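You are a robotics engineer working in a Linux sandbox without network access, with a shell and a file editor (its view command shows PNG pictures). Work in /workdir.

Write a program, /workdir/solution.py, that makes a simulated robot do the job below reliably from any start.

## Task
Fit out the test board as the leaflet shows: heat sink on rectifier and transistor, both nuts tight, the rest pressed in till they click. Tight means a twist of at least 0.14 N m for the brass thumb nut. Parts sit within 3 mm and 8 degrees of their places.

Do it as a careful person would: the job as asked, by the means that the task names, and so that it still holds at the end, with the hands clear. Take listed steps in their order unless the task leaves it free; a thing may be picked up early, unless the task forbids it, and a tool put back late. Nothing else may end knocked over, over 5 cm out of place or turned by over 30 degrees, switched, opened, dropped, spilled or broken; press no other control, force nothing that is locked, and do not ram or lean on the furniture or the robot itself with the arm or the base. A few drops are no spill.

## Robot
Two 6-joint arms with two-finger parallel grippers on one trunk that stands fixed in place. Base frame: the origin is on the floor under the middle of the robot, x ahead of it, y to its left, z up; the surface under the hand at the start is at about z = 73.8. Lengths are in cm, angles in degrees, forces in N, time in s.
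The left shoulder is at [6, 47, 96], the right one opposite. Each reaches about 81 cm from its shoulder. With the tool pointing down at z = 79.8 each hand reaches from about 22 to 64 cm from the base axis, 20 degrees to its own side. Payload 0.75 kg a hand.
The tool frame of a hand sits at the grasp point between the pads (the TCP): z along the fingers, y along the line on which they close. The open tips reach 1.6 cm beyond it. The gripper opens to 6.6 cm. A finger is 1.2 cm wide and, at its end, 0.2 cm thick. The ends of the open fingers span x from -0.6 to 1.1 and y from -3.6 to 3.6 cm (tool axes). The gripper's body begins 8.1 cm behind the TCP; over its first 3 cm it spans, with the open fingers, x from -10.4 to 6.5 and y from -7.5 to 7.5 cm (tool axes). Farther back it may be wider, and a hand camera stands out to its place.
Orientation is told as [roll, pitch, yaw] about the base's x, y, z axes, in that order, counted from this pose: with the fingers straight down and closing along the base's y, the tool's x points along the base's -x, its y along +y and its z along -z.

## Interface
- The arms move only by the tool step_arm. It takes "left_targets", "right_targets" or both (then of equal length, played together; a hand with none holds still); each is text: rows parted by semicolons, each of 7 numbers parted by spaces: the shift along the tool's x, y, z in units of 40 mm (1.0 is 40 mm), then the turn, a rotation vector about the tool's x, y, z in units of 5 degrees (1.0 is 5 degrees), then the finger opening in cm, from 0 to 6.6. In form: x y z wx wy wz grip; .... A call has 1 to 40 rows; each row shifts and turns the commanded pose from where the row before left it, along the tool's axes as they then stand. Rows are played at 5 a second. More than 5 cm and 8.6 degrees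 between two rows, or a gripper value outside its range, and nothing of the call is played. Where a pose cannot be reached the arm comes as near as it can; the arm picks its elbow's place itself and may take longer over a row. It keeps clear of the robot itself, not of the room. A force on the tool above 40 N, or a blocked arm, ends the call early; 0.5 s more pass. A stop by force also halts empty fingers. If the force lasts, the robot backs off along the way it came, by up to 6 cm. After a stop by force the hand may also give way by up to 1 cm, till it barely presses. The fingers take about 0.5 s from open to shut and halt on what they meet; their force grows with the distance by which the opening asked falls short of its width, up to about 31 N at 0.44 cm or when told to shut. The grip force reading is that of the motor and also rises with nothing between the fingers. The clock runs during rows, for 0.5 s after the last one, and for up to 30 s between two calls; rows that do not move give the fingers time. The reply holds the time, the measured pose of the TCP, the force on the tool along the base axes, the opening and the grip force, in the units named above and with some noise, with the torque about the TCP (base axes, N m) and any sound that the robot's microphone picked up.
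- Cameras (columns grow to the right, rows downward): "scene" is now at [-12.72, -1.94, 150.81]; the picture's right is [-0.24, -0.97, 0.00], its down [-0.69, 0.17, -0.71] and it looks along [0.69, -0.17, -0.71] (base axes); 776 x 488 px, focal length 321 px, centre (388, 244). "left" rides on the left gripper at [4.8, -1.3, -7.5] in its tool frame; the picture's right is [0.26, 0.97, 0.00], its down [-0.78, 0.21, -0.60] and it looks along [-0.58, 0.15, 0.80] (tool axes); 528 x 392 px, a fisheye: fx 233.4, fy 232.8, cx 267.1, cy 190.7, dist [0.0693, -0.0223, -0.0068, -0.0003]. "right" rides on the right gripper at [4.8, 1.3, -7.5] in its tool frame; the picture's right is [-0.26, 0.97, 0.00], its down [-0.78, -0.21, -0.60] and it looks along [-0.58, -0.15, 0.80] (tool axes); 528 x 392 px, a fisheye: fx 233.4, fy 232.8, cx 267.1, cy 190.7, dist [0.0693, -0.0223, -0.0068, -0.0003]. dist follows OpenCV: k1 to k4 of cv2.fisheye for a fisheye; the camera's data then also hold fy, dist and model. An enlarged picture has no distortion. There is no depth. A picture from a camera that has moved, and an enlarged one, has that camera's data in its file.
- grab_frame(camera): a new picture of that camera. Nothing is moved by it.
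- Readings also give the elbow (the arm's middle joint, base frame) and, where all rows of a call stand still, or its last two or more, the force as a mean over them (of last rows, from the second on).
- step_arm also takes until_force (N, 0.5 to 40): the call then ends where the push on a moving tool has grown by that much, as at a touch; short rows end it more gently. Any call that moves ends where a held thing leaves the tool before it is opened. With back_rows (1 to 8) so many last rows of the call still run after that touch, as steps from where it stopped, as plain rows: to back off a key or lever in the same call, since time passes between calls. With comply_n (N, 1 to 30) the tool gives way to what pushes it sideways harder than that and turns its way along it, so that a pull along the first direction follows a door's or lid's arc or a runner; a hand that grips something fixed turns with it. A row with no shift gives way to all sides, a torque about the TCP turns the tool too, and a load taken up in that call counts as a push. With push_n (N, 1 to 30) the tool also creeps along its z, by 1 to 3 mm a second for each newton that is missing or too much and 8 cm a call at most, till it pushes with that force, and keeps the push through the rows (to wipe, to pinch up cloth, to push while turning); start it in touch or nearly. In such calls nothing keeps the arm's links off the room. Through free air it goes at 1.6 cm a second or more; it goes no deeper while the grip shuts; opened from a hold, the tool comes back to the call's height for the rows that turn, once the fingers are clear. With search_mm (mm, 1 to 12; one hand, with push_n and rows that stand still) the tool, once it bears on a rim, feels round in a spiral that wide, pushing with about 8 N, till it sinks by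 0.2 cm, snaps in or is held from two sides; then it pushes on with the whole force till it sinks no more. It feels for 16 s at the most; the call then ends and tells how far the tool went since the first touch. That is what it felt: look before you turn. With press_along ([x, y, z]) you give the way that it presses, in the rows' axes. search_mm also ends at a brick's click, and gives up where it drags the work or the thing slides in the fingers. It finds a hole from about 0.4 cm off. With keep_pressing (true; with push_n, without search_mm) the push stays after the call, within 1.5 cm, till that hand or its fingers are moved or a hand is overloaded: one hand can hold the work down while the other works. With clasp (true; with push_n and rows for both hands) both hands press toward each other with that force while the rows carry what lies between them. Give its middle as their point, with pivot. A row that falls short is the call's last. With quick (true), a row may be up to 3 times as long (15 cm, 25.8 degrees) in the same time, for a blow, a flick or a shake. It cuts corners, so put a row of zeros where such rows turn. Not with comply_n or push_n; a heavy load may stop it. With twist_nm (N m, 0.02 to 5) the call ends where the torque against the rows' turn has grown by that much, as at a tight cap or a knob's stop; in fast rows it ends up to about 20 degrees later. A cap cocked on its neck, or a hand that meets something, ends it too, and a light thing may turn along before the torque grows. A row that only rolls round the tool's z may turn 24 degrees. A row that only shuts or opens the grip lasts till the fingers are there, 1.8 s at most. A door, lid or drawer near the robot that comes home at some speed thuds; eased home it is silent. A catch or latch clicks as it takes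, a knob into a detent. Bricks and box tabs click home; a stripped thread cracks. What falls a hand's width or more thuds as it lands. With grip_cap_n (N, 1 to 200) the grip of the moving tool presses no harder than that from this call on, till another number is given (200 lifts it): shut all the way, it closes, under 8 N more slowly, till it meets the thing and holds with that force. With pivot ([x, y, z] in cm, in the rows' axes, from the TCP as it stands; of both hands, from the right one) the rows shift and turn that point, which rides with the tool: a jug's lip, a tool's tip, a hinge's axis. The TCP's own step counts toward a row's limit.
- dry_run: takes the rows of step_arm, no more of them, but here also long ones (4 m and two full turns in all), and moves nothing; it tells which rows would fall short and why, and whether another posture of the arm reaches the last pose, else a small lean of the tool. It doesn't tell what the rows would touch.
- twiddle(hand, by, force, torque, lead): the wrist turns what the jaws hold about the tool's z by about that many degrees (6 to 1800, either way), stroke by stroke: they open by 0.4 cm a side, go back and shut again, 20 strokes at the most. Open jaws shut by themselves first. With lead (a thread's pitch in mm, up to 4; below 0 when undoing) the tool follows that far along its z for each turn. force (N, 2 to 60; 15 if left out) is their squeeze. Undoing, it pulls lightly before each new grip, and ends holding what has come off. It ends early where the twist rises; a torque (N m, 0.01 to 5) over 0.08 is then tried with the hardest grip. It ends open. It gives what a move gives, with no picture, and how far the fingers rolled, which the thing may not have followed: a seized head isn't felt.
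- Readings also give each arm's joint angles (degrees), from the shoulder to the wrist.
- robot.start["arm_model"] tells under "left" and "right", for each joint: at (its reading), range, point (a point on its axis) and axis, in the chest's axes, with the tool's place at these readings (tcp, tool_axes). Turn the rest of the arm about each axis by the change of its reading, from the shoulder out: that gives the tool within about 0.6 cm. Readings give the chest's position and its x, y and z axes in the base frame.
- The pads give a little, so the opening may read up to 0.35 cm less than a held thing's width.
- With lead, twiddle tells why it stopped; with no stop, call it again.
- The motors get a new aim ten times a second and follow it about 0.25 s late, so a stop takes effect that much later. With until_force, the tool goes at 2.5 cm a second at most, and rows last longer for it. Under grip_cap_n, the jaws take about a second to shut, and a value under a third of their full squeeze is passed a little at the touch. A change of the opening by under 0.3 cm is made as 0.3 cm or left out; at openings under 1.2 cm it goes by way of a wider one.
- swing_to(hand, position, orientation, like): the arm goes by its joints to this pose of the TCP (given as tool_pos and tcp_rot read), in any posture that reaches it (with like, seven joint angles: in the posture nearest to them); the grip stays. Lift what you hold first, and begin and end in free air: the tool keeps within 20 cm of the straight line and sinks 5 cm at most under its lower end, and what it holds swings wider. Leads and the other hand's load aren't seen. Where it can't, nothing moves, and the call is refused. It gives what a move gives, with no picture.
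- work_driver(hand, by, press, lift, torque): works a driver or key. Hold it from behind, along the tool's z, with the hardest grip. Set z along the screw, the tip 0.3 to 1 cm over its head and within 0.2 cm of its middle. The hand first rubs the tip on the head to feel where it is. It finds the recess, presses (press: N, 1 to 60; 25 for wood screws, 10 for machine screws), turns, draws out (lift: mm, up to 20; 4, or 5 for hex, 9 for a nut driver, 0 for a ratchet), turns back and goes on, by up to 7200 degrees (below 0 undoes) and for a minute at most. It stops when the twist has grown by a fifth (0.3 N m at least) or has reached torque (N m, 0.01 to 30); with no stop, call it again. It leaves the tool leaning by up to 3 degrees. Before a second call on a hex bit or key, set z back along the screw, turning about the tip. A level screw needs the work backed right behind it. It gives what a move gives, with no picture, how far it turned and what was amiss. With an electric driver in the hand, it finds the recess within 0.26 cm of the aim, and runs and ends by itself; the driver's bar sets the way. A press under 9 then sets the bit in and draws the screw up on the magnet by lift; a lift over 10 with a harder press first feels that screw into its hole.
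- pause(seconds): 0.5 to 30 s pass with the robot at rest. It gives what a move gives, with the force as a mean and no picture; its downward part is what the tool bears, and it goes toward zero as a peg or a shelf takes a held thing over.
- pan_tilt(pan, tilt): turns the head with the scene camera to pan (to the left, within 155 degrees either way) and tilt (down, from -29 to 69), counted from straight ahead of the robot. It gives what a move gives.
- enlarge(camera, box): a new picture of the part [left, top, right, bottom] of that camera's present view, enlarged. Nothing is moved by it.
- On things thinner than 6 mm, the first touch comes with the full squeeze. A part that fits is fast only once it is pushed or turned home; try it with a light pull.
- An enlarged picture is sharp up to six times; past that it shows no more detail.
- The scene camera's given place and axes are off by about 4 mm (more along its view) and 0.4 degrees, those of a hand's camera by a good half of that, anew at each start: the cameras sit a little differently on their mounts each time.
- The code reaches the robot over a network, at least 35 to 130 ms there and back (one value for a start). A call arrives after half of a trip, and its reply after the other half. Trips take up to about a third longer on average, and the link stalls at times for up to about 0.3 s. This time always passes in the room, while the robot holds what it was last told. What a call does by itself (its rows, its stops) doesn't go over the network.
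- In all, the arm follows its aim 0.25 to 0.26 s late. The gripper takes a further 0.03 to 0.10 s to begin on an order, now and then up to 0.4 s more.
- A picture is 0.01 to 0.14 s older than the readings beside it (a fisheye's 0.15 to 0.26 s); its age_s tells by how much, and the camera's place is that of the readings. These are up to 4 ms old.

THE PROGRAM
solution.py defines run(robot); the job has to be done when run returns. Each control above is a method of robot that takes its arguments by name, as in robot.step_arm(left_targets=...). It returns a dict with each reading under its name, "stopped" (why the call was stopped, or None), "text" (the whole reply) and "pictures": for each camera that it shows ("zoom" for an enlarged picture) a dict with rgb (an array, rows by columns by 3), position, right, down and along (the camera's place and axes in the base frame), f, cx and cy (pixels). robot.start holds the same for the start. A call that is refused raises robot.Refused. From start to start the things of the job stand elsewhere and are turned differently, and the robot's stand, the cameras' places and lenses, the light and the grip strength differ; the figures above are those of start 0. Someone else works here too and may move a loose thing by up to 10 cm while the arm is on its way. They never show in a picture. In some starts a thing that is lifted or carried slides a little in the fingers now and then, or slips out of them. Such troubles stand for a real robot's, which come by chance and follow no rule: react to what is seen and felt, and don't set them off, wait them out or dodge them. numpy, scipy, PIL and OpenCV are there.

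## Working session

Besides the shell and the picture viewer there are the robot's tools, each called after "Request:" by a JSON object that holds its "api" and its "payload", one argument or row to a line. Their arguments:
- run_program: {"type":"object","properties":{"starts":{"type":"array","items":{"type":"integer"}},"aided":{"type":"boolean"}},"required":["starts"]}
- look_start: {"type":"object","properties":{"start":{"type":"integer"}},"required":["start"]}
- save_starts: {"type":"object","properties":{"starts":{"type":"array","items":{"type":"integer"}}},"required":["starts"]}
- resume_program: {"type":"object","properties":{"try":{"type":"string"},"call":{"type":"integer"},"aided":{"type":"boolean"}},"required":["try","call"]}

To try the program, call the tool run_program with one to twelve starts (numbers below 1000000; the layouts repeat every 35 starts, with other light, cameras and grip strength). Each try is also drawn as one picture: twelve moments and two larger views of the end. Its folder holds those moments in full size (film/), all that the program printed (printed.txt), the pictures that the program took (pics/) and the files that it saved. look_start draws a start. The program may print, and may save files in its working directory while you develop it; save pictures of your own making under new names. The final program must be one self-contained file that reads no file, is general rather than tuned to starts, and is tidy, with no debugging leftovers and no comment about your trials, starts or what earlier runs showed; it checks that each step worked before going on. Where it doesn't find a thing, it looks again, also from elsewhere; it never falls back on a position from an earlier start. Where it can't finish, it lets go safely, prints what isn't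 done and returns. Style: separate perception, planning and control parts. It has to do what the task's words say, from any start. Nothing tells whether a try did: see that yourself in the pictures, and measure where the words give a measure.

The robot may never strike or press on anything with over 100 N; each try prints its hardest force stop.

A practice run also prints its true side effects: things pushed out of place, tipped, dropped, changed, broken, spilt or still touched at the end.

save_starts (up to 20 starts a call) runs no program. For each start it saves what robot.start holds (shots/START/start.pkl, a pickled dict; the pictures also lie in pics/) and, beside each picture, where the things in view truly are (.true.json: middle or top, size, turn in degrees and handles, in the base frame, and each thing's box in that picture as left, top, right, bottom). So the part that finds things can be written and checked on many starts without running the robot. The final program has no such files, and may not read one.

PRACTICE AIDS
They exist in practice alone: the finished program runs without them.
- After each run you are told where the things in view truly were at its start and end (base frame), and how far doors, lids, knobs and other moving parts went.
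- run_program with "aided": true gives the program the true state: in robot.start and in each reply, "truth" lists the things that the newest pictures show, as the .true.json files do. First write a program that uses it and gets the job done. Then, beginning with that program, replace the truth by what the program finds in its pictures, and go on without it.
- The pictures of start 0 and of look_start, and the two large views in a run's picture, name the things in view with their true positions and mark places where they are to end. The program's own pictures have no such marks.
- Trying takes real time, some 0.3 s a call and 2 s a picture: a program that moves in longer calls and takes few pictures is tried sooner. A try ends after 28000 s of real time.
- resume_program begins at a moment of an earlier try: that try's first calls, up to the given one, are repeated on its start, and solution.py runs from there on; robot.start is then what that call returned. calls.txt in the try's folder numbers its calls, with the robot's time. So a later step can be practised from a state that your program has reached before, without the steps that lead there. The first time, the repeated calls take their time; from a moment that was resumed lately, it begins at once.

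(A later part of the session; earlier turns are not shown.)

```bash
cd /workdir; cat src/k_skills.py src/m_job.py
```

```text
# =============================================================================================
# Control: handling parts
# =============================================================================================

class Hold:
    """A part between an arm's fingers; grip is its pose in the tool's frame."""

    def __init__(self, arm, part, grip, width):
        self.arm, self.part, self.grip, self.width = arm, part, grip, width

    def follow(self):
        self.part.pose = self.arm.tool @ self.grip

    def tool_for(self, T, height=0.0):
        """The tool's pose with which the part is at a pose, or so far over it."""
        return shifted(T, UP * height) @ inverse(self.grip)

    @property
    def firm(self):
        return abs(self.arm.width - self.width + 0.1) < 0.45 * min(1.0, self.width)


class Worker:
    """The skills: moving about, picking parts up, setting them down and fixing them in their places."""

    PARKING = {"left": pose(TOOL_DOWN, (30.0, 44.0, 105.0)), "right": pose(TOOL_DOWN, (30.0, -44.0, 105.0))}
    TOUCH, PRESS, HARD_PRESS = 2.5, 22.0, 32.0

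    def __init__(self, rig, arms, scene, planner):
        self.rig, self.arms, self.scene, self.planner = rig, arms, scene, planner
        self.hold, self.wrenches, self.nuts_tight = None, {}, False

    def terrain(self):
        """Everything but a held part; a blanket lies over the table while no part is known."""
        parts = self.scene.others(self.hold and self.hold.part)
        return Terrain(self.rig.board, parts, TABLE_HEIGHT + 5.0 * (not self.scene.parts))

    def parked(self, arm):
        return norm(arm.tool[:3, 3] - self.PARKING[arm.hand][:3, 3]) < 6

    def park(self, arm):
        if not self.parked(arm):
            self.go(arm, arm.chain.posture(self.PARKING[arm.hand]), FULL_OPENING)

    def clear_view(self):
        for arm in self.arms.values():
            self.park(arm)

    def go(self, arm, q, opening=None):
        points = [finger_points(arm.width), finger_points(opening or arm.width), PALM_POINTS]
        if self.hold and self.hold.arm is arm:
            points.append(apply(self.hold.grip, skin(self.hold.part.kind.solids, 0.5)))
        if arm.chain.room(q) < -4:
            raise Mishap("a pose is out of reach")
        arm.follow(route(arm.chain, arm.q, q, self.terrain(), np.vstack(points)), opening=opening)

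    def travel(self, arm, q, opening=None):
        """Takes an arm to a posture over all things, with the other arm out of the way."""
        for other in self.arms.values():
            if other is not arm:
                self.park(other)
        self.go(arm, q, opening)

    def inspect(self, part):
        """Looks at a part closely, from more sides if need be, till it is clear how it lies."""
        eyes = []
        for _ in range(3):
            hand, q = self.planner.viewpoint(part, self.terrain(), self.arms, eyes)
            self.travel(self.arms[hand], q, FULL_OPENING)
            view = self.scene.look_at(hand, part)
            self.scene.examine(part, view)
            eyes.append(view.eye)
            if part.sureness >= 0.9:
                return
        part.sureness = 0.9

    def pick(self, part, transfer):
        """Takes hold of a part. False if it turns out to lie otherwise than was planned for."""
        arm, kind = self.arms[transfer.hand], part.kind
        tool = transfer.start @ transfer.grasp
        height = part.corners[:, 2].max() + 1.3 - apply(tool, TIP)[2]
        opening = min(FULL_OPENING, transfer.width + self.planner.ROOM_TO_PICK)
        self.travel(arm, arm.chain.posture(shifted(tool, UP * height)), opening)
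        self.scene.examine(part, self.scene.look_at(arm.hand, part, 3.0))
        start = kind.nearest_like(part.pose, transfer.start)
        change = difference(start, transfer.start)
        if norm(change[:3]) > 0.5 or norm(change[3:]) > 8:
            return False
        tool = start @ transfer.grasp
        arm.follow(arm.line(shifted(tool, UP * height), tool))
        for _ in range(2):
            miss = apply(arm.tool, TIP) - apply(tool, TIP)
            if 0.15 < norm(miss) < 0.45:
                arm.follow(arm.line(tool))
        note("arrive", miss, difference(arm.tool, tool)[3:])  #DEV
        part.views = []
        if norm(miss) > 0.45:
            raise Mishap(f"the fingers didn't get down around the {kind.name}")
        arm.set_fingers(0.0)
        grip = inverse(arm.tool) @ start
        grip[1, 3] -= apply(grip @ transfer.grasp, TIP)[1]
        hold = Hold(arm, part, grip, transfer.width)
        note("width", arm.width, round(transfer.width, 2))  #DEV
        if not hold.firm:
            width = arm.width
            arm.set_fingers(opening)
            raise Mishap(f"the fingers closed to {width:.1f} cm on the {kind.name}")
        self.hold = hold
        return True

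    def carry(self, T, height):
        """Takes the held part to a height over a pose and looks how it now sits in the fingers."""
        hold = self.hold
        self.travel(hold.arm, hold.arm.chain.posture(hold.tool_for(T, height)))
        hold.follow()
        if not hold.firm:
            raise Mishap(f"the {hold.part.kind.name} has slipped")
        self.scene.see_held(hold)
        if not np.isfinite(self.planner.cost_to_leave(hold, T[None], self.terrain())[0]):
            note("would collide or not reach")  #DEV
            if self.planner.strain(hold.arm.hand, hold.tool_for(T, 0.6)) == np.inf:
                raise Mishap(f"the {hold.part.kind.name} has turned in the fingers")

    def lower(self, T, top, bottom, force):
        """Lowers the held part gently between two heights over a pose, and tells how far from that pose it stops."""
        hold, arm = self.hold, self.hold.arm
        above = hold.tool_for(T, top)
        clear = shifted(arm.tool, UP * max(0.0, top - difference(arm.tool @ hold.grip, T)[2]))
        path = [arm.line(clear, above, above, step=0.3), arm.line(hold.tool_for(T, bottom), step=0.15, start=above)]
        arm.bear_down(np.vstack(path), force)
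        hold.follow()
        if not hold.firm:
            raise Mishap(f"the {hold.part.kind.name} has slipped")
        return difference(hold.part.pose, T)[:3]

    def release(self, room):
        """Opens the fingers and lifts them off the part."""
        hold, arm = self.hold, self.hold.arm
        arm.relax()
        hold.follow()
        arm.set_fingers(min(FULL_OPENING, hold.width + room))
        self.hold = None
        arm.rise(hold.part.corners[:, 2].max() + 1.5 - apply(arm.tool, TIP)[2])

    def put_down(self, T):
        """Sets the held part on the table and sees how it stands."""
        hold = self.hold
        self.carry(T, 1.6)
        off = self.lower(T, 0.6, -0.15, 1.5)
        note("put down", off)  #DEV
        if off[2] > 0.6:
            raise Mishap(f"the {hold.part.kind.name} met something over the table")
        self.release(self.planner.ROOM_TO_PICK)
        self.scene.examine(hold.part, self.scene.look_at(hold.arm.hand, hold.part, 3.0))

    def set_aside(self):
        """Sets the held part down at any free spot, in any way that it can rest."""
        hold = self.hold
        hold.arm.rise(2.5)
        hold.follow()
        self.scene.see_held(hold)
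        terrain = self.terrain()
        poses = np.array(self.planner.staging_poses(hold.part.kind, terrain))
        poses = (poses[:, None] @ hold.part.kind.alike).reshape(-1, 4, 4)
        costs = self.planner.cost_to_leave(hold, poses, terrain)
        if not np.isfinite(costs.min()):
            raise Mishap(f"there is no way to set the {hold.part.kind.name} down")
        self.put_down(poses[costs.argmin()])

    def feel_way_in(self, place, goal):
        """Brings the held part into the mouth of its socket or onto its studs, and returns its seat's pose."""
        hold, arm = self.hold, self.hold.arm
        seat = self.rig.board @ goal
        self.carry(seat, place.entry + 1.6)
        for _ in range(4):
            arm.follow(arm.line(shifted(arm.tool, UP * 0.3), hold.tool_for(seat, place.entry + 0.6)))
            hold.follow()
            fit = self.scene.see_over_board(hold)
            frame = hold.part.pose @ inverse(fit.pose)
            seat = frame @ goal
            hunch = Hunch(frame[:3, :3] @ fit.covariance[:3, :3] @ frame[:3, :3].T, 0.13)
            aim, drift = 0.45 * unit(arm.tool[:3, 1] * (1, 1, 0)), np.zeros(3)
            for count in range(6):
                entry = place.entry - hunch.height
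                off = self.lower(shifted(seat, aim - drift), entry + 0.4, entry - 0.35, self.TOUCH) + aim - drift
                note(" peck", aim[:2], "->", off[:2], "z %.2f" % (off[2] - place.entry), difference(hold.part.pose, seat)[3:], truth(hold.part, place))  #DEV
                if count and off[2] < entry - 0.2:
                    return shifted(seat, off * (1, 1, 0) - UP * hunch.height)
                hunch.add_miss(off - UP * place.entry)
                drift += (off - aim) * (1, 1, 0) / (count + 2.5)
                aim = hunch.best_aim()
        raise Mishap(f"the {hold.part.kind.name} didn't go into its place")

    def sink(self, seat, force):
        """Pushes the held part on down to its seat, and tells how high over that it stays."""
        hold, arm = self.hold, self.hold.arm
        arm.bear_down(arm.line(hold.tool_for(seat, -0.1), step=0.15), force, 3 + round(force / 5))
        hold.follow()
        note(" sink", force, difference(hold.part.pose, seat), arm.heard, truth(hold.part))  #DEV
        return difference(hold.part.pose, seat)[2]

    def lay(self, place, goal):
        part, hand = self.hold.part, self.hold.arm.hand
        for _ in range(3):
            if self.sink(self.feel_way_in(place, goal), self.TOUCH) < 0.22:
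                break
            self.hold.arm.rise(place.entry + 0.5)
        else:
            raise Mishap(f"the {part.kind.name} doesn't lie flat")
        self.release(self.planner.ROOM_TO_FREE)
        if not self.scene.see_in_place(part, place, hand):
            raise Mishap(f"the {part.kind.name} isn't seen in its place")

    def click(self, place, goal):
        part, arm = self.hold.part, self.hold.arm
        seat = self.feel_way_in(place, goal)
        arm.heard = ""
        self.sink(seat, self.PRESS)
        self.release(self.planner.ROOM_TO_FREE)
        in_place = self.scene.see_in_place(part, place, arm.hand)
        if "snap" not in arm.heard and not (in_place and self.press_top(part)):
            raise Mishap(f"the {part.kind.name} didn't click")

    def press_top(self, part):
        """Pushes on a part's top with shut fingers; True if it clicks."""
        for shift in (0.0, 0.25):
            hand, tool = self.planner.pusher(part, self.terrain(), shift)
            arm = self.arms[hand]
            self.travel(arm, arm.chain.posture(shifted(tool, UP * 1.5)), 0.0)
            arm.follow(arm.line(shifted(tool, UP * 0.4)))
            arm.heard = ""
            arm.bear_down(arm.line(shifted(tool, -UP * 0.15), step=0.15), self.HARD_PRESS, 8)
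            note(" top", difference(arm.tool, tool), arm.heard, truth(part))  #DEV
            arm.relax()
            arm.rise(2.0)
            if "snap" in arm.heard:
                return True
        return False

    def screw(self, place, goal):
        """Puts the held nut on its stud."""
        nut, arm = self.hold.part, self.hold.arm
        self.feel_way_in(place, goal)
        arm.bear_down(arm.line(shifted(arm.tool, -UP * 0.15)), self.TOUCH)
        self.release(self.planner.ROOM_TO_PICK)
        self.wrenches[place], self.nuts_tight = Wrench(self, nut, place), False

    def tighten_nuts(self):
        """Tightens both nuts by turns, for one alone would lever the heat sink off the parts under it."""
        first, second = self.wrenches.values()
        first.run_down()
        second.run_down()
        second.tighten(0.04)
        first.tighten(0.04)
        second.tighten(0.08)
        self.nuts_tight = True


class Wrench:
    """Turns a nut on its stud stroke by stroke, and keeps count of how high it stands over the heat sink."""

    FIRST_THREAD, NEARLY_DOWN, DOWN = 0.53, 0.08, 0.05
    SHORT_STROKE, TWIST = 56.0, 0.18

    def __init__(self, worker, nut, place):
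        self.worker, self.scene, self.nut, self.place = worker, worker.scene, nut, place
        self.foot = apply(worker.rig.board, place.at)
        self.height, self.shift = self.FIRST_THREAD, np.zeros(3)
        self.free_twists = []
        self.ratchet = self.arm = None
        self.seen_height()

    def seen_height(self):
        self.worker.clear_view()
        height = self.scene.see_nut(self.nut, self.place, self.scene.board_overview())
        if height is None:
            raise Mishap("the nut isn't seen on its stud")
        return height

    def approach(self):
        """Brings the open fingers down around the nut."""
        worker = self.worker
        self.ratchet = worker.planner.ratchet(self.foot, Terrain(worker.rig.board, self.scene.others(self.nut)))
        self.arm = arm = worker.arms[self.ratchet.hand]
        middle = self.ratchet.poses(2 * self.ratchet.step, self.height)[1]
        worker.travel(arm, arm.chain.posture(shifted(middle, UP * 1.8)), Ratchet.OPENING)
        view = self.scene.look(arm.hand, self.nut.centre, 12.0)
        self.shift = apply(self.scene.board_seen(view), self.place.at) - self.foot
        arm.follow(arm.line(shifted(middle, self.shift)))

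    def stroke(self, angle):
        """Takes the nut, turns it by up to an angle and lets go; returns the angle turned and the twist felt."""
        arm, ratchet = self.arm, self.ratchet
        tools = pose(None, self.shift) @ ratchet.poses(angle, self.height)
        way_back = pose(None, self.shift + UP * (max(self.height, 0.0) + 0.3)) @ ratchet.between(arm.tool, tools[0])
        arm.follow(arm.chain.posture(np.concatenate([way_back, tools[:1]])), familiar=True)
        for _ in range(2):
            miss = apply(arm.tool, TIP) - apply(tools[0], TIP)
            if norm(miss) > 0.25:
                arm.follow(arm.line(shifted(tools[0], UP * 0.4), tools[0]))
        path = arm.chain.posture(tools[::-2][::-1])
        push, twist = 2.0 * (self.height > self.FIRST_THREAD - Ratchet.PITCH), self.TWIST * (self.height < self.DOWN)
        path = np.vstack([path, path[-1]])
        aims = arm.aims(path, [arm.chain.torques(q, push, twist) for q in path])
        arm.set_fingers(0.0)
        held = abs(arm.width - self.nut.kind.size[0]) < 0.55
        arm.play(aims)
        twist = arm.reply[arm.hand + "_moment"][2]
        note("stroke", "miss", miss, "end", difference(arm.tool, tools[-1])[[0, 1, 2, 5]], "w", arm.width, "Mz", twist, "h %.3f" % self.height, (truth(self.nut) or "")[15:])  #DEV
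        arm.set_fingers(Ratchet.OPENING)
        if not held:
            raise Mishap("the fingers don't find the nut on its stud")
        turned_by = np.sign(angle) * ratchet.step * (len(tools) - 1)
        self.height -= Ratchet.PITCH * turned_by / 360
        return turned_by, twist

    def run_down(self):
        """Turns the nut down till it is seen to be just short of the heat sink."""
        for _ in range(4):
            if self.height < self.NEARLY_DOWN + 0.01:
                return
            self.approach()
            while self.height > self.NEARLY_DOWN + 0.005:
                self.free_twists.append(self.stroke((self.height - self.NEARLY_DOWN) / Ratchet.PITCH * 360)[1])
            self.arm.rise(2.5)
            seen = self.seen_height()
            self.height = seen - 0.08 if seen > self.NEARLY_DOWN + 0.2 else self.height
        raise Mishap("the nut doesn't run down its stud")

    def tighten(self, beyond):
        if self.height < -beyond: return
        self.approach()
        while self.height > -beyond:
            self.stroke(self.SHORT_STROKE)
            v = self.scene.look(self.arm.hand, self.nut.centre, 4.0); G.views.append((v, self.nut.pose, self.nut.place, truth(self.nut), [(x['name'][:5], x['centre'], x['yaw'], x['tilt']) for x in G.tap.now]))  #DEV
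        self.arm.rise(2.5)


# =============================================================================================
# The job
# =============================================================================================

class Job:
    """Works through the leaflet, and gets over mishaps by looking again and trying anew."""

    TRIES = 6

    def __init__(self, robot):
        self.rig = Rig(robot.start)
        self.arms = {hand: Arm(robot, self.rig, hand) for hand in HANDS}
        self.scene = Scene(robot, self.rig, self.arms)
        self.planner = Planner(self.rig)
        self.worker = Worker(self.rig, self.arms, self.scene, self.planner)

    @property
    def open_places(self):
        return [place for place in PLACES if all(part.place is not place for part in self.scene.parts)]

    def prepare(self):
        """Clears the view, finds the board, calibrates both arms against it and finds the parts."""
        for hand, arm in self.arms.items():
            arm.swing(arm.chain.posture(Worker.PARKING[hand]))
        if not (self.scene.find_board() or self.scene.find_board()):
            raise Mishap("the board isn't seen")
        for hand, arm in self.arms.items():
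            for q in self.planner.board_views(hand):
                self.worker.travel(arm, q)
                self.scene.sight_board(hand)
        self.survey()

    def survey(self):
        self.worker.clear_view()
        pictures = self.scene.overview()
        self.scene.survey(pictures)
        if self.scene.missing():
            self.scene.search(pictures, anyhow=True)
        note("survey: missing", [kind.name for kind in self.scene.missing()])  #DEV

    def part_for(self, place):
        """A loose part of the right kind; of two, the left one goes to the left place."""
        if not any(part.kind is place.kind and not part.place for part in self.scene.parts):
            self.survey()
        parts = sorted((part for part in self.scene.parts if part.kind is place.kind and not part.place),
                       key=lambda part: -part.centre[1])
        if not parts:
            raise Mishap(f"no {place.kind.name} is found")
        places = sorted((other for other in self.open_places if other.kind is place.kind), key=lambda other: other.at[0])
        return parts[min(places.index(place), len(parts) - 1)]

    def bring(self, place):
        """Takes a part to a place, regrasping it on the table as needed, and fixes it there."""
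        worker, part = self.worker, self.part_for(place)
        for _ in range(7):
            if not part.views or part.sureness < 0.9:
                worker.inspect(part)
            transfer = self.planner.first_transfer(part, self.rig.board @ place.pose, self.scene.others(part))
            if not worker.pick(part, transfer):
                continue
            if not transfer.final:
                worker.put_down(transfer.end)
                continue
            fix = {LAID: worker.lay, SCREWED: worker.screw, CLICKED: worker.click}[place.fixing]
            fix(place, inverse(self.rig.board) @ transfer.end)
            part.place = place
            return
        raise Mishap(f"the {place.kind.name} keeps lying wrong")

    def recover(self):
        """Frees the hands after a mishap and looks at the table anew."""
        worker, hold = self.worker, self.worker.hold
        if hold and hold.firm:
            worker.set_aside()
        elif hold:
            worker.hold = None
            self.scene.forget(hold.part)
        worker.clear_view()
        self.scene.review()
        self.survey()

    def advance(self):
        """Does the next thing that the leaflet asks for."""
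        step = [place for place in self.open_places if place.step == self.open_places[0].step]
        if not step or step[0].fixing == CLICKED and not self.worker.nuts_tight:
            self.worker.tighten_nuts()
        else:
            self.bring(self.planner.next_place(step, [part for part in self.scene.parts if part.place]))

    def build(self):
        in_a_row = in_all = 0
        while self.open_places or not self.worker.nuts_tight:
            try:
                if in_a_row:
                    self.recover()
                self.advance()
                in_a_row = 0
                on_progress(self)  #DEV
            except Mishap as mishap:
                in_a_row, in_all = in_a_row + 1, in_all + 1
                if in_a_row > self.TRIES or in_all > 6 * self.TRIES:
                    raise
                print("Trying again:", mishap)
                on_mishap(self)  #DEV


def run(robot):
    job = Job(robot)
    try:
        job.prepare()
        job.build()
    except Mishap as mishap:
        print("Stopped:", mishap)
```

```bash
cd /workdir; cat dev/harness.py dev/x1.py dev/lg.sh dev/lib.py dev/mk.sh dev/ed.py
```

```text
# ---- development harness
import pickle,os,sys,time,io
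np.set_printoptions(suppress=True,linewidth=200,precision=2,floatmode='fixed')
NAMES={'bridge rectifier':'rectifier','power transistor':'transistor','long heat sink':'heat sink','choke coil':'choke','black box capacitor':'black capacitor','grey box capacitor':'grey capacitor','small transformer':'transformer','yellow box capacitor':'yellow capacitor','plug-in relay':'relay','blue can capacitor':'blue can','purple can capacitor':'purple can','fuse carrier':'fuse carrier','control card':'control card','round buzzer':'buzzer','brass thumb nut':'nut'}
class G: tap=None; job=None; log=None; loud=False; shows=0; stop=None; cpu=time.process_time()
class Tap:
    def __init__(s,robot): s._r=robot; s.start=robot.start; s.Refused=robot.Refused; s.n=0; s.now=robot.start.get('truth') or []; s.clock=0; s.last=robot.start
    def __getattr__(s,name):
        if name.startswith('__'): raise AttributeError(name)
        def call(**kw):
            r=getattr(s._r,name)(**kw); s.n+=1; s.now=r.get('truth') or []
            if 'left_tool_pos' in r:
                s.last=r; s.clock=r['clock']
                ex=[l for l in r['text'].split('\n') if l and not l.startswith(('left_','right_','clock','chest','head','left joints','right joints'))]
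                if ex or r['stopped']: note('  <%s>'%name,r['stopped'] or '',' '.join(ex)[:400])
            return r
        return call
def overlay(view,kind,T):
    im=np.clip(view.image,0,255).astype(np.uint8).copy()
    i,p,a,o=kind.shape.seen_from(apply(inverse(T),view.eye)); w=apply(T,p); w=w[view.shows(w)] if len(w) else w
    for u,v in view.project(w): cv2.circle(im,(int(u*16),int(v*16)),14,(255,0,255),-1,cv2.LINE_AA,4)
    return im
def note(*a,quiet=0,show=None):
    if G.log is None: G.log=open('log.txt','a')
    n=G.tap.n if G.tap else 0
    line='%d '%n+' '.join(str(x) for x in a if x is not None)
    if show:
        os.makedirs('ov',exist_ok=True); G.shows+=1
        cv2.imwrite('ov/%04d_%d.jpg'%(n,G.shows),overlay(*show)[...,::-1])
    G.log.write(line+'\n'); G.log.flush()
    if G.loud and not quiet: print(line)
def truth(part,place=None):
    l=[x for x in G.tap.now if NAMES.get(x['name'])==part.kind.name]
    if not l: return None
    x=min(l,key=lambda x:norm(np.subtract(x['centre'],part.centre))); c=np.array(x['centre'])
    B=G.job.rig.board[:3,3]; B=np.array([round((B[0]-3.3)/5)*5+3.3,round((B[1]-.2)/5)*5+.2,75.56])
    p=min((p for p in PLACES if p.kind is part.kind),key=lambda p:norm(B+[p.at[1],-p.at[0],0]-c))
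    return 'true %s yaw %.0f tilt %.0f'%(c-B-[p.at[1],-p.at[0],p.at[2]+part.kind.middle[2]],x['yaw'],x['tilt'])
class Pk(pickle.Pickler):
    def persistent_id(s,o):
        if isinstance(o,Kind): return ('k',o.name)
        if isinstance(o,Place): return ('p',PLACES.index(o))
        if isinstance(o,Tap): return ('r',0)
        if isinstance(o,type) and globals().get(o.__name__) is o and o.__module__==Job.__module__: return ('c',o.__name__)
    def reducer_override(s,o):
        if type(o).__module__==Job.__module__ and not isinstance(o,type) and hasattr(o,'__dict__') and not callable(o):
            d=dict(o.__dict__)
            if isinstance(o,View): d['image']=np.clip(o.image,0,255).astype(np.float16)
            if isinstance(o,Planner): d['known_grasps']={}
            return (object.__new__,(type(o),),d)
        return NotImplemented
class Un(pickle.Unpickler):
    def persistent_load(s,i): return {'k':lambda:KINDS[i[1]],'p':lambda:PLACES[i[1]],'r':lambda:G.tap,'c':lambda:globals()[i[1]]}[i[0]]()
def checkpoint(job,extra=None):
    Pk(open('cp%d.pkl'%G.tap.n,'wb')).dump((job,G.tap.n,extra)); note('CHECKPOINT clock %.0f cpu %.0f'%(G.tap.clock,time.process_time()-G.cpu),[p.kind.name[:5] for p in job.scene.parts if p.place][-2:])
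def load(f):
    job,n,extra=Un(open(f,'rb')).load()
    if G.tap: G.tap.n=n
    for v in [v for p in job.scene.parts for v in p.views]+list(job.scene.lenses.values()): v.image=v.image.astype(np.float32)
    G.job=job; G.extra=extra; return job
def begin(robot,state=None):
    G.tap=Tap(robot)
    if isinstance(state,(list,tuple)): state=[s for s in state if s.split('/')[0].split('_')[1]==os.getcwd().split('_')[-1]][0]
    G.job=load('/workdir/runs/'+state) if state else Job(G.tap)
    upgrade(G.job)
    if state and 'left_tool_pos' in robot.start and max(np.abs(G.job.arms[h].q-read_joints(robot.start,h)).max() for h in HANDS)>1: print('REPLAY DIFFERS'); raise Enough
    return G.job
def upgrade(job):
    for o,k,v in ((job.worker,'nuts_tight',False),(job.worker,'wrenches',{})):
        if not hasattr(o,k): setattr(o,k,v)
class Enough(Exception): pass
def on_progress(job):
    checkpoint(job)
    if G.stop and G.stop(job): raise Enough
def on_mishap(job):
    import traceback; e=sys.exc_info()[1]; note('MISHAP',e,[f.name for f in traceback.extract_tb(e.__traceback__)][1:]); checkpoint(job)
    G.mishaps=getattr(G,'mishaps',0)+1
    if G.mishaps>getattr(G,'max_mishaps',99): raise Enough
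def zoom(job,hand,part):
    o='left' if hand=='right' else 'right'
    job.scene.look(o,job.arms[o].tool[:3,3]-UP*30,2); job.scene.look('scene',part.centre,5); job.scene.look(hand,part.centre,4)
def run(robot):
    G.views=[]; G.max_mishaps=5
    try:
        job=begin(robot); job.prepare(); checkpoint(job); job.build()
    except (Enough,Mishap) as e: print('end',e)
    checkpoint(job,G.views)
# run from to
awk -v a=$2 -v b=${3:-99999} '$1>=a && $1<=b' runs/$1/log.txt | grep -v "seen \|  board \|stroke\|CHECKP" | sed 's/  */ /g; s/\[ /[/g; s/0\.\([0-9][0-9]\)/.\1/g; s/ tilt 0//; s/ sd \[[^]]*\]//' | cut -c1-${4:-140}
import glob,os,pickle,json,time
for _f in sorted(glob.glob("/workdir/src/*.py"))+["/workdir/dev/harness.py"]:
    exec(compile(open(_f).read(),_f,'exec'))
np.set_printoptions(suppress=True,linewidth=200)
def draw(view,items,sc=2,crop=None):
    im=cv2.resize(np.clip(view.image,0,255).astype(np.uint8),None,fx=sc,fy=sc,interpolation=cv2.INTER_CUBIC)
    for shape,T,col in items:
        i,p,a,o=shape.seen_from(apply(inverse(T),view.eye))
        w=apply(T,p); w=w[view.shows(w)] if len(w) else w
        for u,v in (view.project(w)+0.5)*sc-0.5: cv2.circle(im,(int(u*16),int(v*16)),12,col,-1,cv2.LINE_AA,4)
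    return im
def savim(im,f='/workdir/pics/m.png'): cv2.imwrite(f,np.ascontiguousarray(im[...,::-1]))
def tile(ims,cols,size=None):
    if size: ims=[cv2.resize(m,size,interpolation=cv2.INTER_AREA) for m in ims]
    h=max(m.shape[0] for m in ims); w=max(m.shape[1] for m in ims)
    W=np.zeros((h*((len(ims)+cols-1)//cols),w*cols,3),np.uint8)
    for i,m in enumerate(ims): W[(i//cols)*h:(i//cols)*h+m.shape[0],(i%cols)*w:(i%cols)*w+m.shape[1]]=m
    return W
def Q(r,h): return np.delete(np.array(r[h+'_joint angles'],float),2)
NAMES={'bridge rectifier':'rectifier','power transistor':'transistor','long heat sink':'heat sink','choke coil':'choke','black box capacitor':'black capacitor','grey box capacitor':'grey capacitor','small transformer':'transformer','yellow box capacitor':'yellow capacitor','plug-in relay':'relay','blue can capacitor':'blue can','purple can capacitor':'purple can','fuse carrier':'fuse carrier','control card':'control card','round buzzer':'buzzer','brass thumb nut':'nut'}
def true_pose(x,sign=1):
    k=KINDS[NAMES[x['name']]]; R=turn('z',x['yaw'])@turn('x',sign*x['tilt'])
    return k,pose(R,np.array(x['centre'])-R@k.middle)
def loadrig(s):
    rig=Rig(pickle.load(open(f'/workdir/shots/{s}/start.pkl','rb'))); rig.errors,rig.first_guess=pickle.load(open(f'/workdir/dev/rig{s}.pkl','rb'))
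    rig.errors=np.r_[rig.errors,np.zeros(42-len(rig.errors))]; rig.correct_chains()
    return rig
STARTS=[0,1,2,3,7,8,10,11,14,16]
def loadrun(d,cp='cal2'):
    c=pickle.load(open(f'/workdir/runs/{d}/{cp}.pkl','rb')); rig=Rig(c['start']); rig.errors,rig.first_guess,rig.sightings=c['rig']
    rig.errors=np.r_[rig.errors,np.zeros(42-len(rig.errors))]; rig.correct_chains()
    return rig,c
def mkview(rig,rec):
    tag,h,pic,q,w,now=rec; v=rig.view(pic,h,q)
    if h!='scene':
        T=rig.chains[h].forward(v.reading); v.blockers=[(T@pose(None,[0,k*w/2,0]),FINGERS[k],.12) for k in (1,-1)]
    return v
def loadviews(d): return pickle.load(open(f'/workdir/runs/{d}/views.pkl','rb'))
#!/bin/bash
cd /workdir; cat src/*.py dev/harness.py $1 > solution.py; python3 -m py_compile solution.py
def sub(f,a,b):
    f='/workdir/src/'+f if not f.startswith(('/','dev')) else f
    s=open(f).read(); assert s.count(a)==1,(f,a,s.count(a)); open(f,'w').write(s.replace(a,b))
def cut(f,a,b,new):
    f='/workdir/src/'+f if not f.startswith(('/','dev')) else f
    s=open(f).read(); assert s.count(a)==1,(f,a,s.count(a)); i=s.index(a); j=s.index(b,i+1) if b else len(s); open(f,'w').write(s[:i]+new+s[j:])
```

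```bash
cd /workdir; bash dev/lg.sh 038_start14 0 2000 150 | head -150
```

```text
46 survey: missing []
48 examine rectifier merit .75 sup .96 sure 1.0 [-.11 .14 .07] 
48 plan rectifier right final cost 3.2 w 2.8 lean 39 40 room 34 7
50 examine rectifier merit .55 sup .98 sure 1.0 [.02 .04 .05] 
51 arrive [.02 -.11 .03] [-.04 -.11 -.13]
52 width 2.7 2.8
55 in hand [.07 -.01 -.16 -.06 1.36 .26] sup .97 len 11.5
57 in hand [.03 .02 -.05 -.03 .67 -.13] sup .98 len 11.5
58 on board rectifier [-.01 -.00 -.03 .66 .45 -.24] sup .98 len 20.8 true [.00 -.00 1.34] yaw 180 tilt 1
59 peck [.45 -.00] -> [.57 .12] z .01 [.05 -.77 .34] true [.50 .10 .44] yaw -180
60 peck [.00 .00] -> [-.02 .00] z -.41 [-.07 -.53 .31] true [.00 -.00 .04] yaw -180
61 sink 2.5 [.00 .00 -.06 -.42 -.41 .55] true [.00 -.00 .04] yaw -180
66 on board rectifier [-.01 -.01 -.07 .62 .69 -.27] sup .98 len 16.2 true [.00 -.00 .04] yaw 180
69 examine transistor merit .70 sup .92 sure 1.0 [.11 -.06 .01] [np.float64(.29)]
69 plan transistor left final cost 2.0 w 2.4 lean 20 20 room 26 8
71 examine transistor merit .75 sup .99 sure 1.0 [-.00 .02 .03] 
74 arrive [.08 -.18 .13] [.05 .01 -.16]
75 width 2.28 2.4
77 in hand [-.04 .01 .03 .04 1.35 .16] sup .99 len 7.7
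79 in hand [.01 .00 .01 .04 .71 .01] sup .99 len 7.6
80 on board transistor [.02 .02 .07 -.01 -.16 -.36] sup .96 len 16.9 true [.00 .00 1.34] yaw 90
81 peck [-.45 -.00] -> [-.34 -.23] z -.04 [-.40 -.34 -.16] true [-.40 -.30 .44] yaw 90
82 peck [.00 .00] -> [-.00 -.01] z -.47 [-.33 -.19 -.11] true [.00 .00 .04] yaw 90
83 sink 2.5 [.03 -.00 -.07 .17 -.32 -.10] true [.00 .00 .04] yaw 90 tilt 1
88 on board transistor [.03 .01 -.08 -.12 -1.21 .15] sup .96 len 15.1 true [.00 .00 .04] yaw 90
91 examine heat sink merit .60 sup .90 sure 9.0 [-.11 .10 .17] 
91 plan heat sink left final cost 1.6 w 3.6 lean 14 15 room 13 11
94 examine heat sink merit .64 sup .91 sure 9.0 [.02 -.16 .09] 
96 arrive [.01 -.04 -.07] [.06 -.00 -.03]
97 width 3.53 3.6
99 in hand [.18 .00 -.06 -.71 -.64 -.03] sup .92 len 115.1
101 in hand [-.02 -.00 .04 .20 -.42 .04] sup .91 len 115.7
102 on board heat sink [-.02 -.00 -.03 .15 -.62 .09] sup .84 len 201.2 true [-.10 .10 1.79] yaw -90 tilt 1
103 peck [-.45 -.00] -> [-.24 -.03] z .03 [-.10 -.45 -.11] true [-.30 .00 1.49] yaw -90 tilt 1
104 peck [.00 .00] -> [-.09 .09] z -.45 [.09 -.13 -.01] true [-.10 .10 .99] yaw -90
105 sink 2.5 [.05 -.03 -.01 -.30 -.15 -.15] true [-.10 .10 .09] yaw -90 tilt 1
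110 on board heat sink [-.07 -.05 -.04 .23 .10 -.33] sup .84 len 234.0 true [-.10 .10 -.01] yaw -90
112 examine nut merit .77 sup .87 sure 9.0 [.07 .00 -.03] 
112 plan nut left final cost 1.5 w 2.1 lean 2 0 room 32 12
115 examine nut merit .51 sup .95 sure 9.0 [-.01 -.06 -.05] 
117 arrive [-.11 -.09 -.02] [.04 .19 -.13]
118 width 1.94 2.1
121 in hand [-.09 .02 .03 -.05 -.65 .02] sup .92 len 6.6
123 in hand [-.04 -.01 .02 -.01 -.85 -.03] sup .93 len 6.5
124 on board nut [.00 .00 .01 -.10 .08 .01] sup .71 len 10.0
125 peck [-.39 -.22] -> [-.30 -.38] z -.12 [-.23 -.09 .23]
126 peck [.00 .00] -> [.23 .04] z -.14 [-.35 -.48 .27]
127 peck [-.04 .04] -> [-.08 .10] z -.55 [-.26 .00 .24]
133 on board nut [.01 .01 .16 -.02 .01 .00] sup .45 len 10.0
133 on board nut [.01 .00 .07 -.01 -.01 .00] sup .73 len 10.0
133 on board nut [.01 -.00 -.11 .01 .00 .00] sup .52 len 10.0
135 examine nut merit .78 sup .93 sure 9.0 [.05 -.06 -.03] 
135 plan nut right final cost 1.6 w 2.1 lean 14 15 room 9 13
138 examine nut merit .79 sup .97 sure 9.0 [.02 .04 -.02] 
140 arrive [-.05 -.06 -.04] [-.25 .14 .18]
141 width 1.98 2.1
144 in hand [.05 -.03 -.06 .00 1.16 -.07] sup .95 len 5.7
146 in hand [.02 .00 -.02 .02 .79 -.01] sup .97 len 5.8
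147 on board nut [-.00 .00 .01 .08 .07 .01] sup .86 len 6.5
148 peck [.12 -.43] -> [.21 -.34] z -.07 [.23 -.15 -.13]
149 peck [.00 .00] -> [.01 .02] z -.52 [-.07 -.25 .01]
156 on board nut [.00 .01 .26 -.02 -.00 .00] sup .56 len 10.0
156 on board nut [.00 .00 .01 -.01 -.03 .00] sup .68 len 10.0
156 on board nut [.00 -.00 -.16 .01 -.01 -.00] sup .47 len 10.0
156 ratchet left 340.0 lean 0
204 on board nut [-.01 -.00 .03 -.00 -.02 .00] sup .72 len 10.0
204 on board nut [-.00 -.00 -.14 .01 .00 .00] sup .53 len 10.0
204 on board nut [.00 .01 .19 -.00 .01 -.00] sup .46 len 10.0
204 ratchet right 132.0 lean 25
284 on board nut [-.01 .00 .01 -.01 -.03 -.00] sup .75 len 10.0
284 on board nut [-.00 -.00 -.15 .01 .00 -.00] sup .53 len 10.0
284 on board nut [.01 .00 .17 .00 .01 .00] sup .44 len 10.0
284 ratchet right 132.0 lean 25
341 ratchet left 340.0 lean 0
399 ratchet right 132.0 lean 25
423 examine choke merit .60 sup .95 sure 9.0 [-.15 .14 -.02] 
423 plan choke right final cost 2.5 w 3.0 lean 47 50 room 26 24
426 examine choke merit .68 sup .95 sure 9.0 [.05 -.08 -.00] 
427 arrive [-.00 -.07 -.12] [.20 -.19 -.13]
428 width 2.85 3.0
431 in hand [-.00 .04 .03 -.04 .48 .16] sup .86 len 17.0
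433 in hand [.02 .00 -.05 -.06 -1.65 -.41] sup .82 len 17.1
434 on board choke [.01 -.02 .05 -.39 -.22 -.10] sup .83 len 17.2 true [-.20 -.30 1.14] yaw 89 tilt 3
435 peck [.00 -.45] -> [-.02 -.29] z -.11 [.80 -.15 -.49] true [-.20 -.30 .64] yaw 88 tilt 5
436 peck [.00 .04] -> [-.03 .11] z -.22 [.81 -.05 -.49] true [-.20 .00 .54] yaw 88 tilt 5
437 peck [.04 .00] -> [-.02 .06] z -.36 [.79 .19 -.39] true [-.10 .00 .44] yaw 88 tilt 4
438 sink 22.0 [-.21 .15 -.03 5.39 3.72 -4.45] true [-.10 .00 .04] yaw 89 tilt 5
439 <step_arm> heard: snap
443 on board choke [-.02 .09 -.01 1.69 -.26 .06] sup .87 len 15.4 true [.00 .00 .04] yaw 89
445 examine transformer merit .57 sup .95 sure 9.0 [-.17 .21 -.09] 
445 plan transformer right final cost 1.5 w 2.4 lean 1 0 room 31 19
447 examine transformer merit .72 sup .96 sure 9.0 [.14 -.08 -.00] 
450 arrive [-.11 -.04 -.13] [.28 -.26 -.06]
451 width 2.28 2.4
453 in hand [-.01 -.04 .06 -.03 .31 .42] sup .95 len 19.2
455 in hand [.04 .04 -.00 -.12 .84 .09] sup .96 len 19.2
456 on board transformer [-.01 -.03 .12 .44 -.25 -.03] sup .82 len 35.8 true [-.30 .00 1.34] yaw 90 tilt 1
457 peck [-.00 .45] -> [-.03 .56] z -.11 [.20 -.43 .28] true [-.10 .60 .54] yaw 91 tilt 1
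458 peck [.04 .00] -> [.03 -.04] z -.60 [.18 -.20 .08] true [.00 .00 .14] yaw 90 tilt 1
459 <step_arm> heard: snap
459 sink 22.0 [.06 .01 -.05 .06 -.23 -.10] heard: snap true [.00 .00 .04] yaw 90
464 on board transformer [.03 .04 -.11 -.15 -.60 -.12] sup .94 len 38.1 true [.00 .00 .04] yaw 90
466 examine grey capacitor merit .72 sup .89 sure 1.0 [-.17 .10 .04] 
466 plan grey capacitor right final cost 2.3 w 3.6 lean 46 45 room 18 21
468 examine grey capacitor merit .57 sup .82 sure 1.0 [.04 .12 .01] 
469 arrive [-.04 -.10 -.01] [.00 -.07 .05]
470 width 3.5 3.6
473 in hand [.02 -.02 -.07 -.01 .59 .22] sup .99 len 13.4
475 in hand [.01 .00 -.02 -.03 -.06 .01] sup .98 len 13.3
476 on board grey capacitor [.00 -.00 .00 .02 -.08 -.04] sup .98 len 13.4 true [.00 -.30 1.14] yaw 90
477 peck [-.00 -.45] -> [.16 -.26] z .05 [.93 -.12 -.31] true [.20 -.30 .64] yaw 90 tilt 1
478 peck [.00 .00] -> [-.11 -.02] z -.43 [.63 .29 -.29] true [.00 .00 .14] yaw 90 tilt 1
479 <step_arm> heard: snap
479 sink 22.0 [-.17 .09 -.15 4.71 4.34 -4.05] heard: snap true [.00 .00 .04] yaw 89 tilt 1
484 on board grey capacitor [-.00 -.01 -.01 .02 .09 -1.22] sup .96 len 10.7 true [.00 .00 .04] yaw 89
486 examine black capacitor merit .89 sup .99 sure 1.0 [-.07 .12 .03] [np.float64(.27)]
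486 plan black capacitor right final cost 2.3 w 3.6 lean 50 40 room 28 13
488 examine black capacitor merit .83 sup .96 sure 1.0 [.01 -.09 .06] 
491 arrive [-.23 -.09 -.11] [-.08 .07 .05]
492 width 3.5 3.6
494 in hand [-.00 -.02 -.03 -.09 .27 .27] sup .98 len 12.1
496 in hand [.01 .02 -.03 -.06 .07 -.00] sup .97 len 12.1
497 on board black capacitor [.01 -.00 .01 .05 -.15 -.05] sup .97 len 12.1 true [-.20 -.20 1.14] yaw 90 tilt 1
498 peck [.00 -.45] -> [.07 -.32] z -.03 [.54 -.20 -.07] true [.10 -.30 .64] yaw 90
499 peck [.00 .00] -> [-.02 .15] z -.10 [.78 -.02 -.45] true [.00 .10 .54] yaw 90
500 peck [.00 -.04] -> [-.05 -.02] z -.51 [.73 .30 -.31] true [.00 .00 .14] yaw 90 tilt 1
501 <step_arm> heard: snap
501 sink 22.0 [-.46 .16 -.43 5.02 6.15 -4.41] heard: snap true [.00 .00 .04] yaw 89
502 <step_arm> heard: pop
503 <step_arm> heard: snap
506 on board black capacitor [.00 .03 -.05 .09 .33 -.78] sup .96 len 6.2 true [.00 .00 .04] yaw 89
509 examine black capacitor merit .69 sup .97 sure 1.0 [.06 -.04 .03] [np.float64(.28)]
509 MISHAP no way is found to take the black capacitor to its place ['advance', 'bring', 'first_transfer']
511 on board black capacitor [-.05 -.00 -.01 .20 .35 .42] sup .98 len 11.0 true [.00 .00 .04] yaw 89
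511 on board grey capacitor [-.01 .04 .05 1.25 .22 -.32] sup .98 len 13.7 true [.00 .00 .04] yaw 89
511 on board transistor [.00 .00 .00 .00 .00 .00] sup .00 len 0.0 true [.00 .00 -.06] yaw 90
511 on board rectifier [.00 .00 .00 .00 .00 .00] sup .00 len 0.0 true [.00 -.00 .04] yaw 180
511 on board nut [-.00 -.00 -.06 -.01 -.01 -.00] sup .75 len 10.0
511 on board nut [-.00 -.01 -.22 .01 -.00 -.00] sup .54 len 10.0
511 on board nut [.01 .00 .11 -.00 .02 -.00] sup .48 len 10.0
511 on board nut [-.00 -.00 -.01 .00 -.03 -.00] sup .73 len 10.0
511 on board nut [-.00 -.01 -.18 .01 -.00 -.00] sup .55 len 10.0
511 on board nut [.00 .00 .14 .00 .01 -.00] sup .43 len 10.0
511 on board transformer [-.01 -.01 -.02 -.77 -.40 -.34] sup .92 len 19.5 true [.00 .00 .04] yaw 90
511 on board heat sink [.01 .24 -.13 .12 1.20 1.08] sup .90 len 138.4 true [.10 .10 -.01] yaw -90
511 on board choke [.02 .03 .02 .26 -.09 -.27] sup .93 len 17.9 true [.00 .00 .04] yaw 89
517 survey: missing []
517 MISHAP no way is found to take the black capacitor to its place ['advance', 'bring', 'first_transfer']
518 on board black capacitor [-.06 -.01 -.01 .17 .37 .42] sup .97 len 11.0 true [.00 .00 .04] yaw 89
518 on board grey capacitor [-.01 .04 .05 1.26 .21 -.34] sup .98 len 13.7 true [.00 .00 .04] yaw 89
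```

View /workdir/start0/pics/000_scene.png

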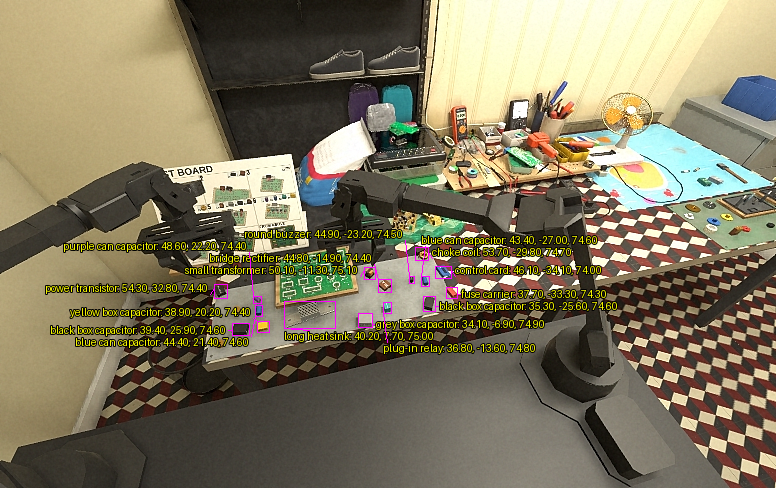

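```bash
cd /workdir; ls runs/038_start0 | head -40; sed -n 55,62p runs/038_start0/calls.txt | cut -c1-400; du -sh runs; df -h . | tail -1; ls dev
```

```text
calls.txt
cp1028.pkl
cp1045.pkl
cp1062.pkl
cp1079.pkl
cp126.pkl
cp161.pkl
cp215.pkl
cp253.pkl
cp276.pkl
cp298.pkl
cp44.pkl
cp85.pkl
film
film.png
log.txt
ov
pics
printed.txt
solution.py
55 146.1 s step_arm
56 148.2 s step_arm
57 148.3 s enlarge
58 155.2 s step_arm
59 161.2 s step_arm
60 161.3 s enlarge
61 163.9 s step_arm
62 165.3 s step_arm
2.1G	runs
/dev/vda        252G  3.6G   78G   5% /
base0.py
bfit.pkl
board.pkl
crop.py
devarm.py
dims.py
e1.py
e10.py
e11.py
e12.py
e13.py
e14.py
e2.py
e3.py
e4.py
e5.py
e6.py
e7.py
e8.py
e9.py
ed.py
f1.pkl
f1.py
f2.py
f3.py
harness.py
lg.sh
lib.py
mk.sh
mont.py
obs.pkl
ov.py
partfits.pkl
pf_choke.pkl
pf_contr.pkl
pf_heat .pkl
pf_trans.pkl
pv.py
q1.py
q2.py
q3.py
q4.py
q5.py
q6.py
q7.py
r1.py
r2.py
r3.py
r4.py
r5.py
r6.py
r7.py
r8.py
r9.py
recal.py
rig0.pkl
rig12.pkl
rig5.pkl
st.sh
v1.py
walls.py
x1.py
x2.py
x3.py
x4.py
x5.py
x6.py
```

```bash
cd /workdir; bash dev/lg.sh 038_start0 0 135 130 | grep -v "in hand\|examine"
```

```text
44 survey: missing []
46 plan rectifier right stage cost 3.8 w 2.8 lean 0 0 room 24 13
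49 arrive [.00 .00 -.01] [.11 -.14 .09]
50 width 2.69 2.8
53 put down [.21 .27 .02]
57 plan rectifier left final cost 2.3 w 2.8 lean 29 30 room 25 10
61 arrive [.02 -.13 -.03] [-.08 -.12 .02]
62 width 2.69 2.8
65 would collide or not reach
68 on board rectifier [-.00 -.00 .02 .01 -.02 .05] sup .94 len 7.5 true [-.10 -.30 .84] yaw 90 tilt 5
69 peck [-.00 -.45] -> [.34 -.82] z .37 [-.89 -.81 .08] true [.30 -.80 .54] yaw 90 tilt 6
70 peck [.00 .00] -> [.04 -.06] z .01 [-.84 -.27 .47] true [.10 -.00 .14] yaw 90 tilt 6
71 peck [.00 .04] -> [.00 -.03] z -.02 [-.68 -.33 .28] true [.00 -.00 .14] yaw 90 tilt 6
72 peck [.00 .08] -> [.25 .02] z .15 [-.93 -.60 .44] true [.30 -.00 .34] yaw 90 tilt 6
73 peck [.00 .08] -> [-.05 -.03] z -.02 [-.73 -.13 .27] true [.00 -.00 .14] yaw 90 tilt 5
74 peck [.00 .12] -> [.22 .01] z .13 [-.95 -.62 .25] true [.20 -.00 .24] yaw 90 tilt 6
77 on board rectifier [.01 .00 -.06 -.01 .00 -.09] sup .97 len 7.2 true [.20 -.10 .74] yaw 90 tilt 5
78 peck [-.00 -.45] -> [.26 -.56] z .08 [-.72 -.16 .62] true [.30 -.60 .54] yaw 90 tilt 6
79 peck [.00 .00] -> [.11 .10] z -.15 [-.70 -.05 .70] true [.20 -.00 .24] yaw 91 tilt 6
80 sink 2.5 [.12 -.06 .13 -.13 -.05 -.01] true [.30 -.10 .24] yaw 90 tilt 6
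85 on board rectifier [-.01 .06 .11 .08 -1.17 .25] sup .82 len 11.1 true [.30 -.00 .24] yaw 90 tilt 9
87 plan transistor left final cost 3.1 w 3.6 lean 42 40 room 27 6
92 arrive [.05 .02 .02] [-.11 -.00 .16]
93 width 3.48 3.6
99 on board transistor [.00 -.00 .00 -.05 -.06 -.03] sup .98 len 12.0 true [.00 .20 .74] yaw -91 tilt 2
100 peck [.00 -.45] -> [.10 -.60] z .01 [-.81 -.22 .36] true [.00 -.60 .34] yaw -90 tilt 2
101 peck [.00 .00] -> [.22 .20] z .14 [-.66 -.20 .74] true [.10 .20 .44] yaw -90 tilt 2
102 peck [.00 .00] -> [-.12 -.17] z .08 [-.44 -.04 .14] true [-.20 -.10 .44] yaw -90 tilt 2
103 peck [.00 .04] -> [.09 .17] z .13 [-.71 -.01 .61] true [.00 .20 .44] yaw -90 tilt 2
104 peck [.00 .00] -> [-.02 -.01] z .02 [-.66 .00 .26] true [-.10 .00 .34] yaw -90 tilt 2
105 peck [.00 .00] -> [.01 -.09] z -.01 [-.68 -.06 .34] true [-.10 -.10 .34] yaw -90 tilt 2
108 on board transistor [.00 .00 -.01 .06 -.08 -.03] sup .97 len 12.0 true [-.10 .10 .74] yaw -91 tilt 1
109 peck [-.00 -.45] -> [.04 -.57] z -.01 [-.89 .06 .56] true [-.10 -.50 .34] yaw -90 tilt 3
110 peck [.00 .00] -> [.09 .02] z -.19 [-1.02 .11 .46] true [.00 .10 .14] yaw -90 tilt 3
111 peck [-.04 .00] -> [.06 -.15] z -.05 [-1.08 -.08 .52] true [.00 -.10 .34] yaw -90 tilt 3
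112 peck [-.04 .04] -> [.01 -.05] z -.02 [-.98 -.19 .46] true [-.10 .00 .34] yaw -90 tilt 3
113 peck [-.04 .08] -> [.00 .05] z -.01 [-.76 -.10 .46] true [-.10 .10 .34] yaw -90 tilt 2
114 peck [-.04 .08] -> [-.01 .07] z -.00 [-.82 -.20 .49] true [-.10 .10 .34] yaw -90 tilt 2
117 on board transistor [-.00 -.02 .04 -.22 .12 -.02] sup .97 len 12.0 true [-.40 .20 .54] yaw -90 tilt 2
118 peck [.00 -.45] -> [.03 -.70] z .00 [-1.06 -.06 .44] true [.10 -.70 .34] yaw -90 tilt 2
119 peck [.00 .00] -> [.23 .11] z .11 [-1.10 -.14 .76] true [.20 .10 .44] yaw -90 tilt 2
120 peck [.00 .00] -> [-.08 .00] z -.30 [-.76 .16 .56] true [.00 .00 .04] yaw -90 tilt 2
121 sink 2.5 [.02 .03 -.02 -.30 .26 .18] true [.00 .00 .04] yaw -91 tilt 2
126 on board transistor [-.05 -.02 .02 -.28 -.15 -.38] sup .98 len 12.1 true [.00 .00 .04] yaw -91
128 plan heat sink left final cost 2.1 w 5.0 lean 34 35 room 25 10
133 arrive [.19 .01 .07] [.09 -.17 -.29]
134 width 5.12 5.0
```

```bash
cd /workdir; bash dev/lg.sh 038_start0 52 68 150; ls runs/038_start0/ov | head -20; python3 - <<'E'
import cv2,glob,numpy as np
fs=sorted(glob.glob('/workdir/runs/038_start0/ov/*.jpg'))
fs=[f for f in fs if 56<=int(f.split('/')[-1][:4])<=68]
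print(fs)
ims=[cv2.resize(cv2.imread(f),(520,390)) for f in fs][:6]
while len(ims)<6: ims.append(np.zeros_like(ims[0]))
cv2.imwrite('/workdir/pics/m.png',np.vstack([np.hstack(ims[:3]),np.hstack(ims[3:])]))
E
```

```text
52 in hand [-.05 -.00 .06 -.03 .10 -.06] sup .95 len 10.4
53 put down [.21 .27 .02]
57 examine rectifier merit .52 sup .84 sure 1.0 [.04 -.01 -.04] 
57 plan rectifier left final cost 2.3 w 2.8 lean 29 30 room 25 10
60 examine rectifier merit .76 sup .97 sure 1.0 [-.01 -.06 .01] 
61 arrive [.02 -.13 -.03] [-.08 -.12 .02]
62 width 2.69 2.8
65 in hand [.11 -.05 -.08 -.01 .42 .14] sup .98 len 7.2
65 would collide or not reach
67 in hand [.11 .07 -.03 .00 .11 .01] sup .92 len 7.5
68 on board rectifier [-.00 -.00 .02 .01 -.02 .05] sup .94 len 7.5 true [-.10 -.30 .84] yaw 90 tilt 5
0046_1.jpg
0048_2.jpg
0052_3.jpg
0057_4.jpg
0060_5.jpg
0065_6.jpg
0067_7.jpg
0068_8.jpg
0076_9.jpg
0077_10.jpg
0085_11.jpg
0087_12.jpg
0090_13.jpg
0096_14.jpg
0098_15.jpg
0099_16.jpg
0107_17.jpg
0108_18.jpg
0116_19.jpg
0117_20.jpg
['/workdir/runs/038_start0/ov/0057_4.jpg', '/workdir/runs/038_start0/ov/0060_5.jpg', '/workdir/runs/038_start0/ov/0065_6.jpg', '/workdir/runs/038_start0/ov/0067_7.jpg', '/workdir/runs/038_start0/ov/0068_8.jpg']
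```

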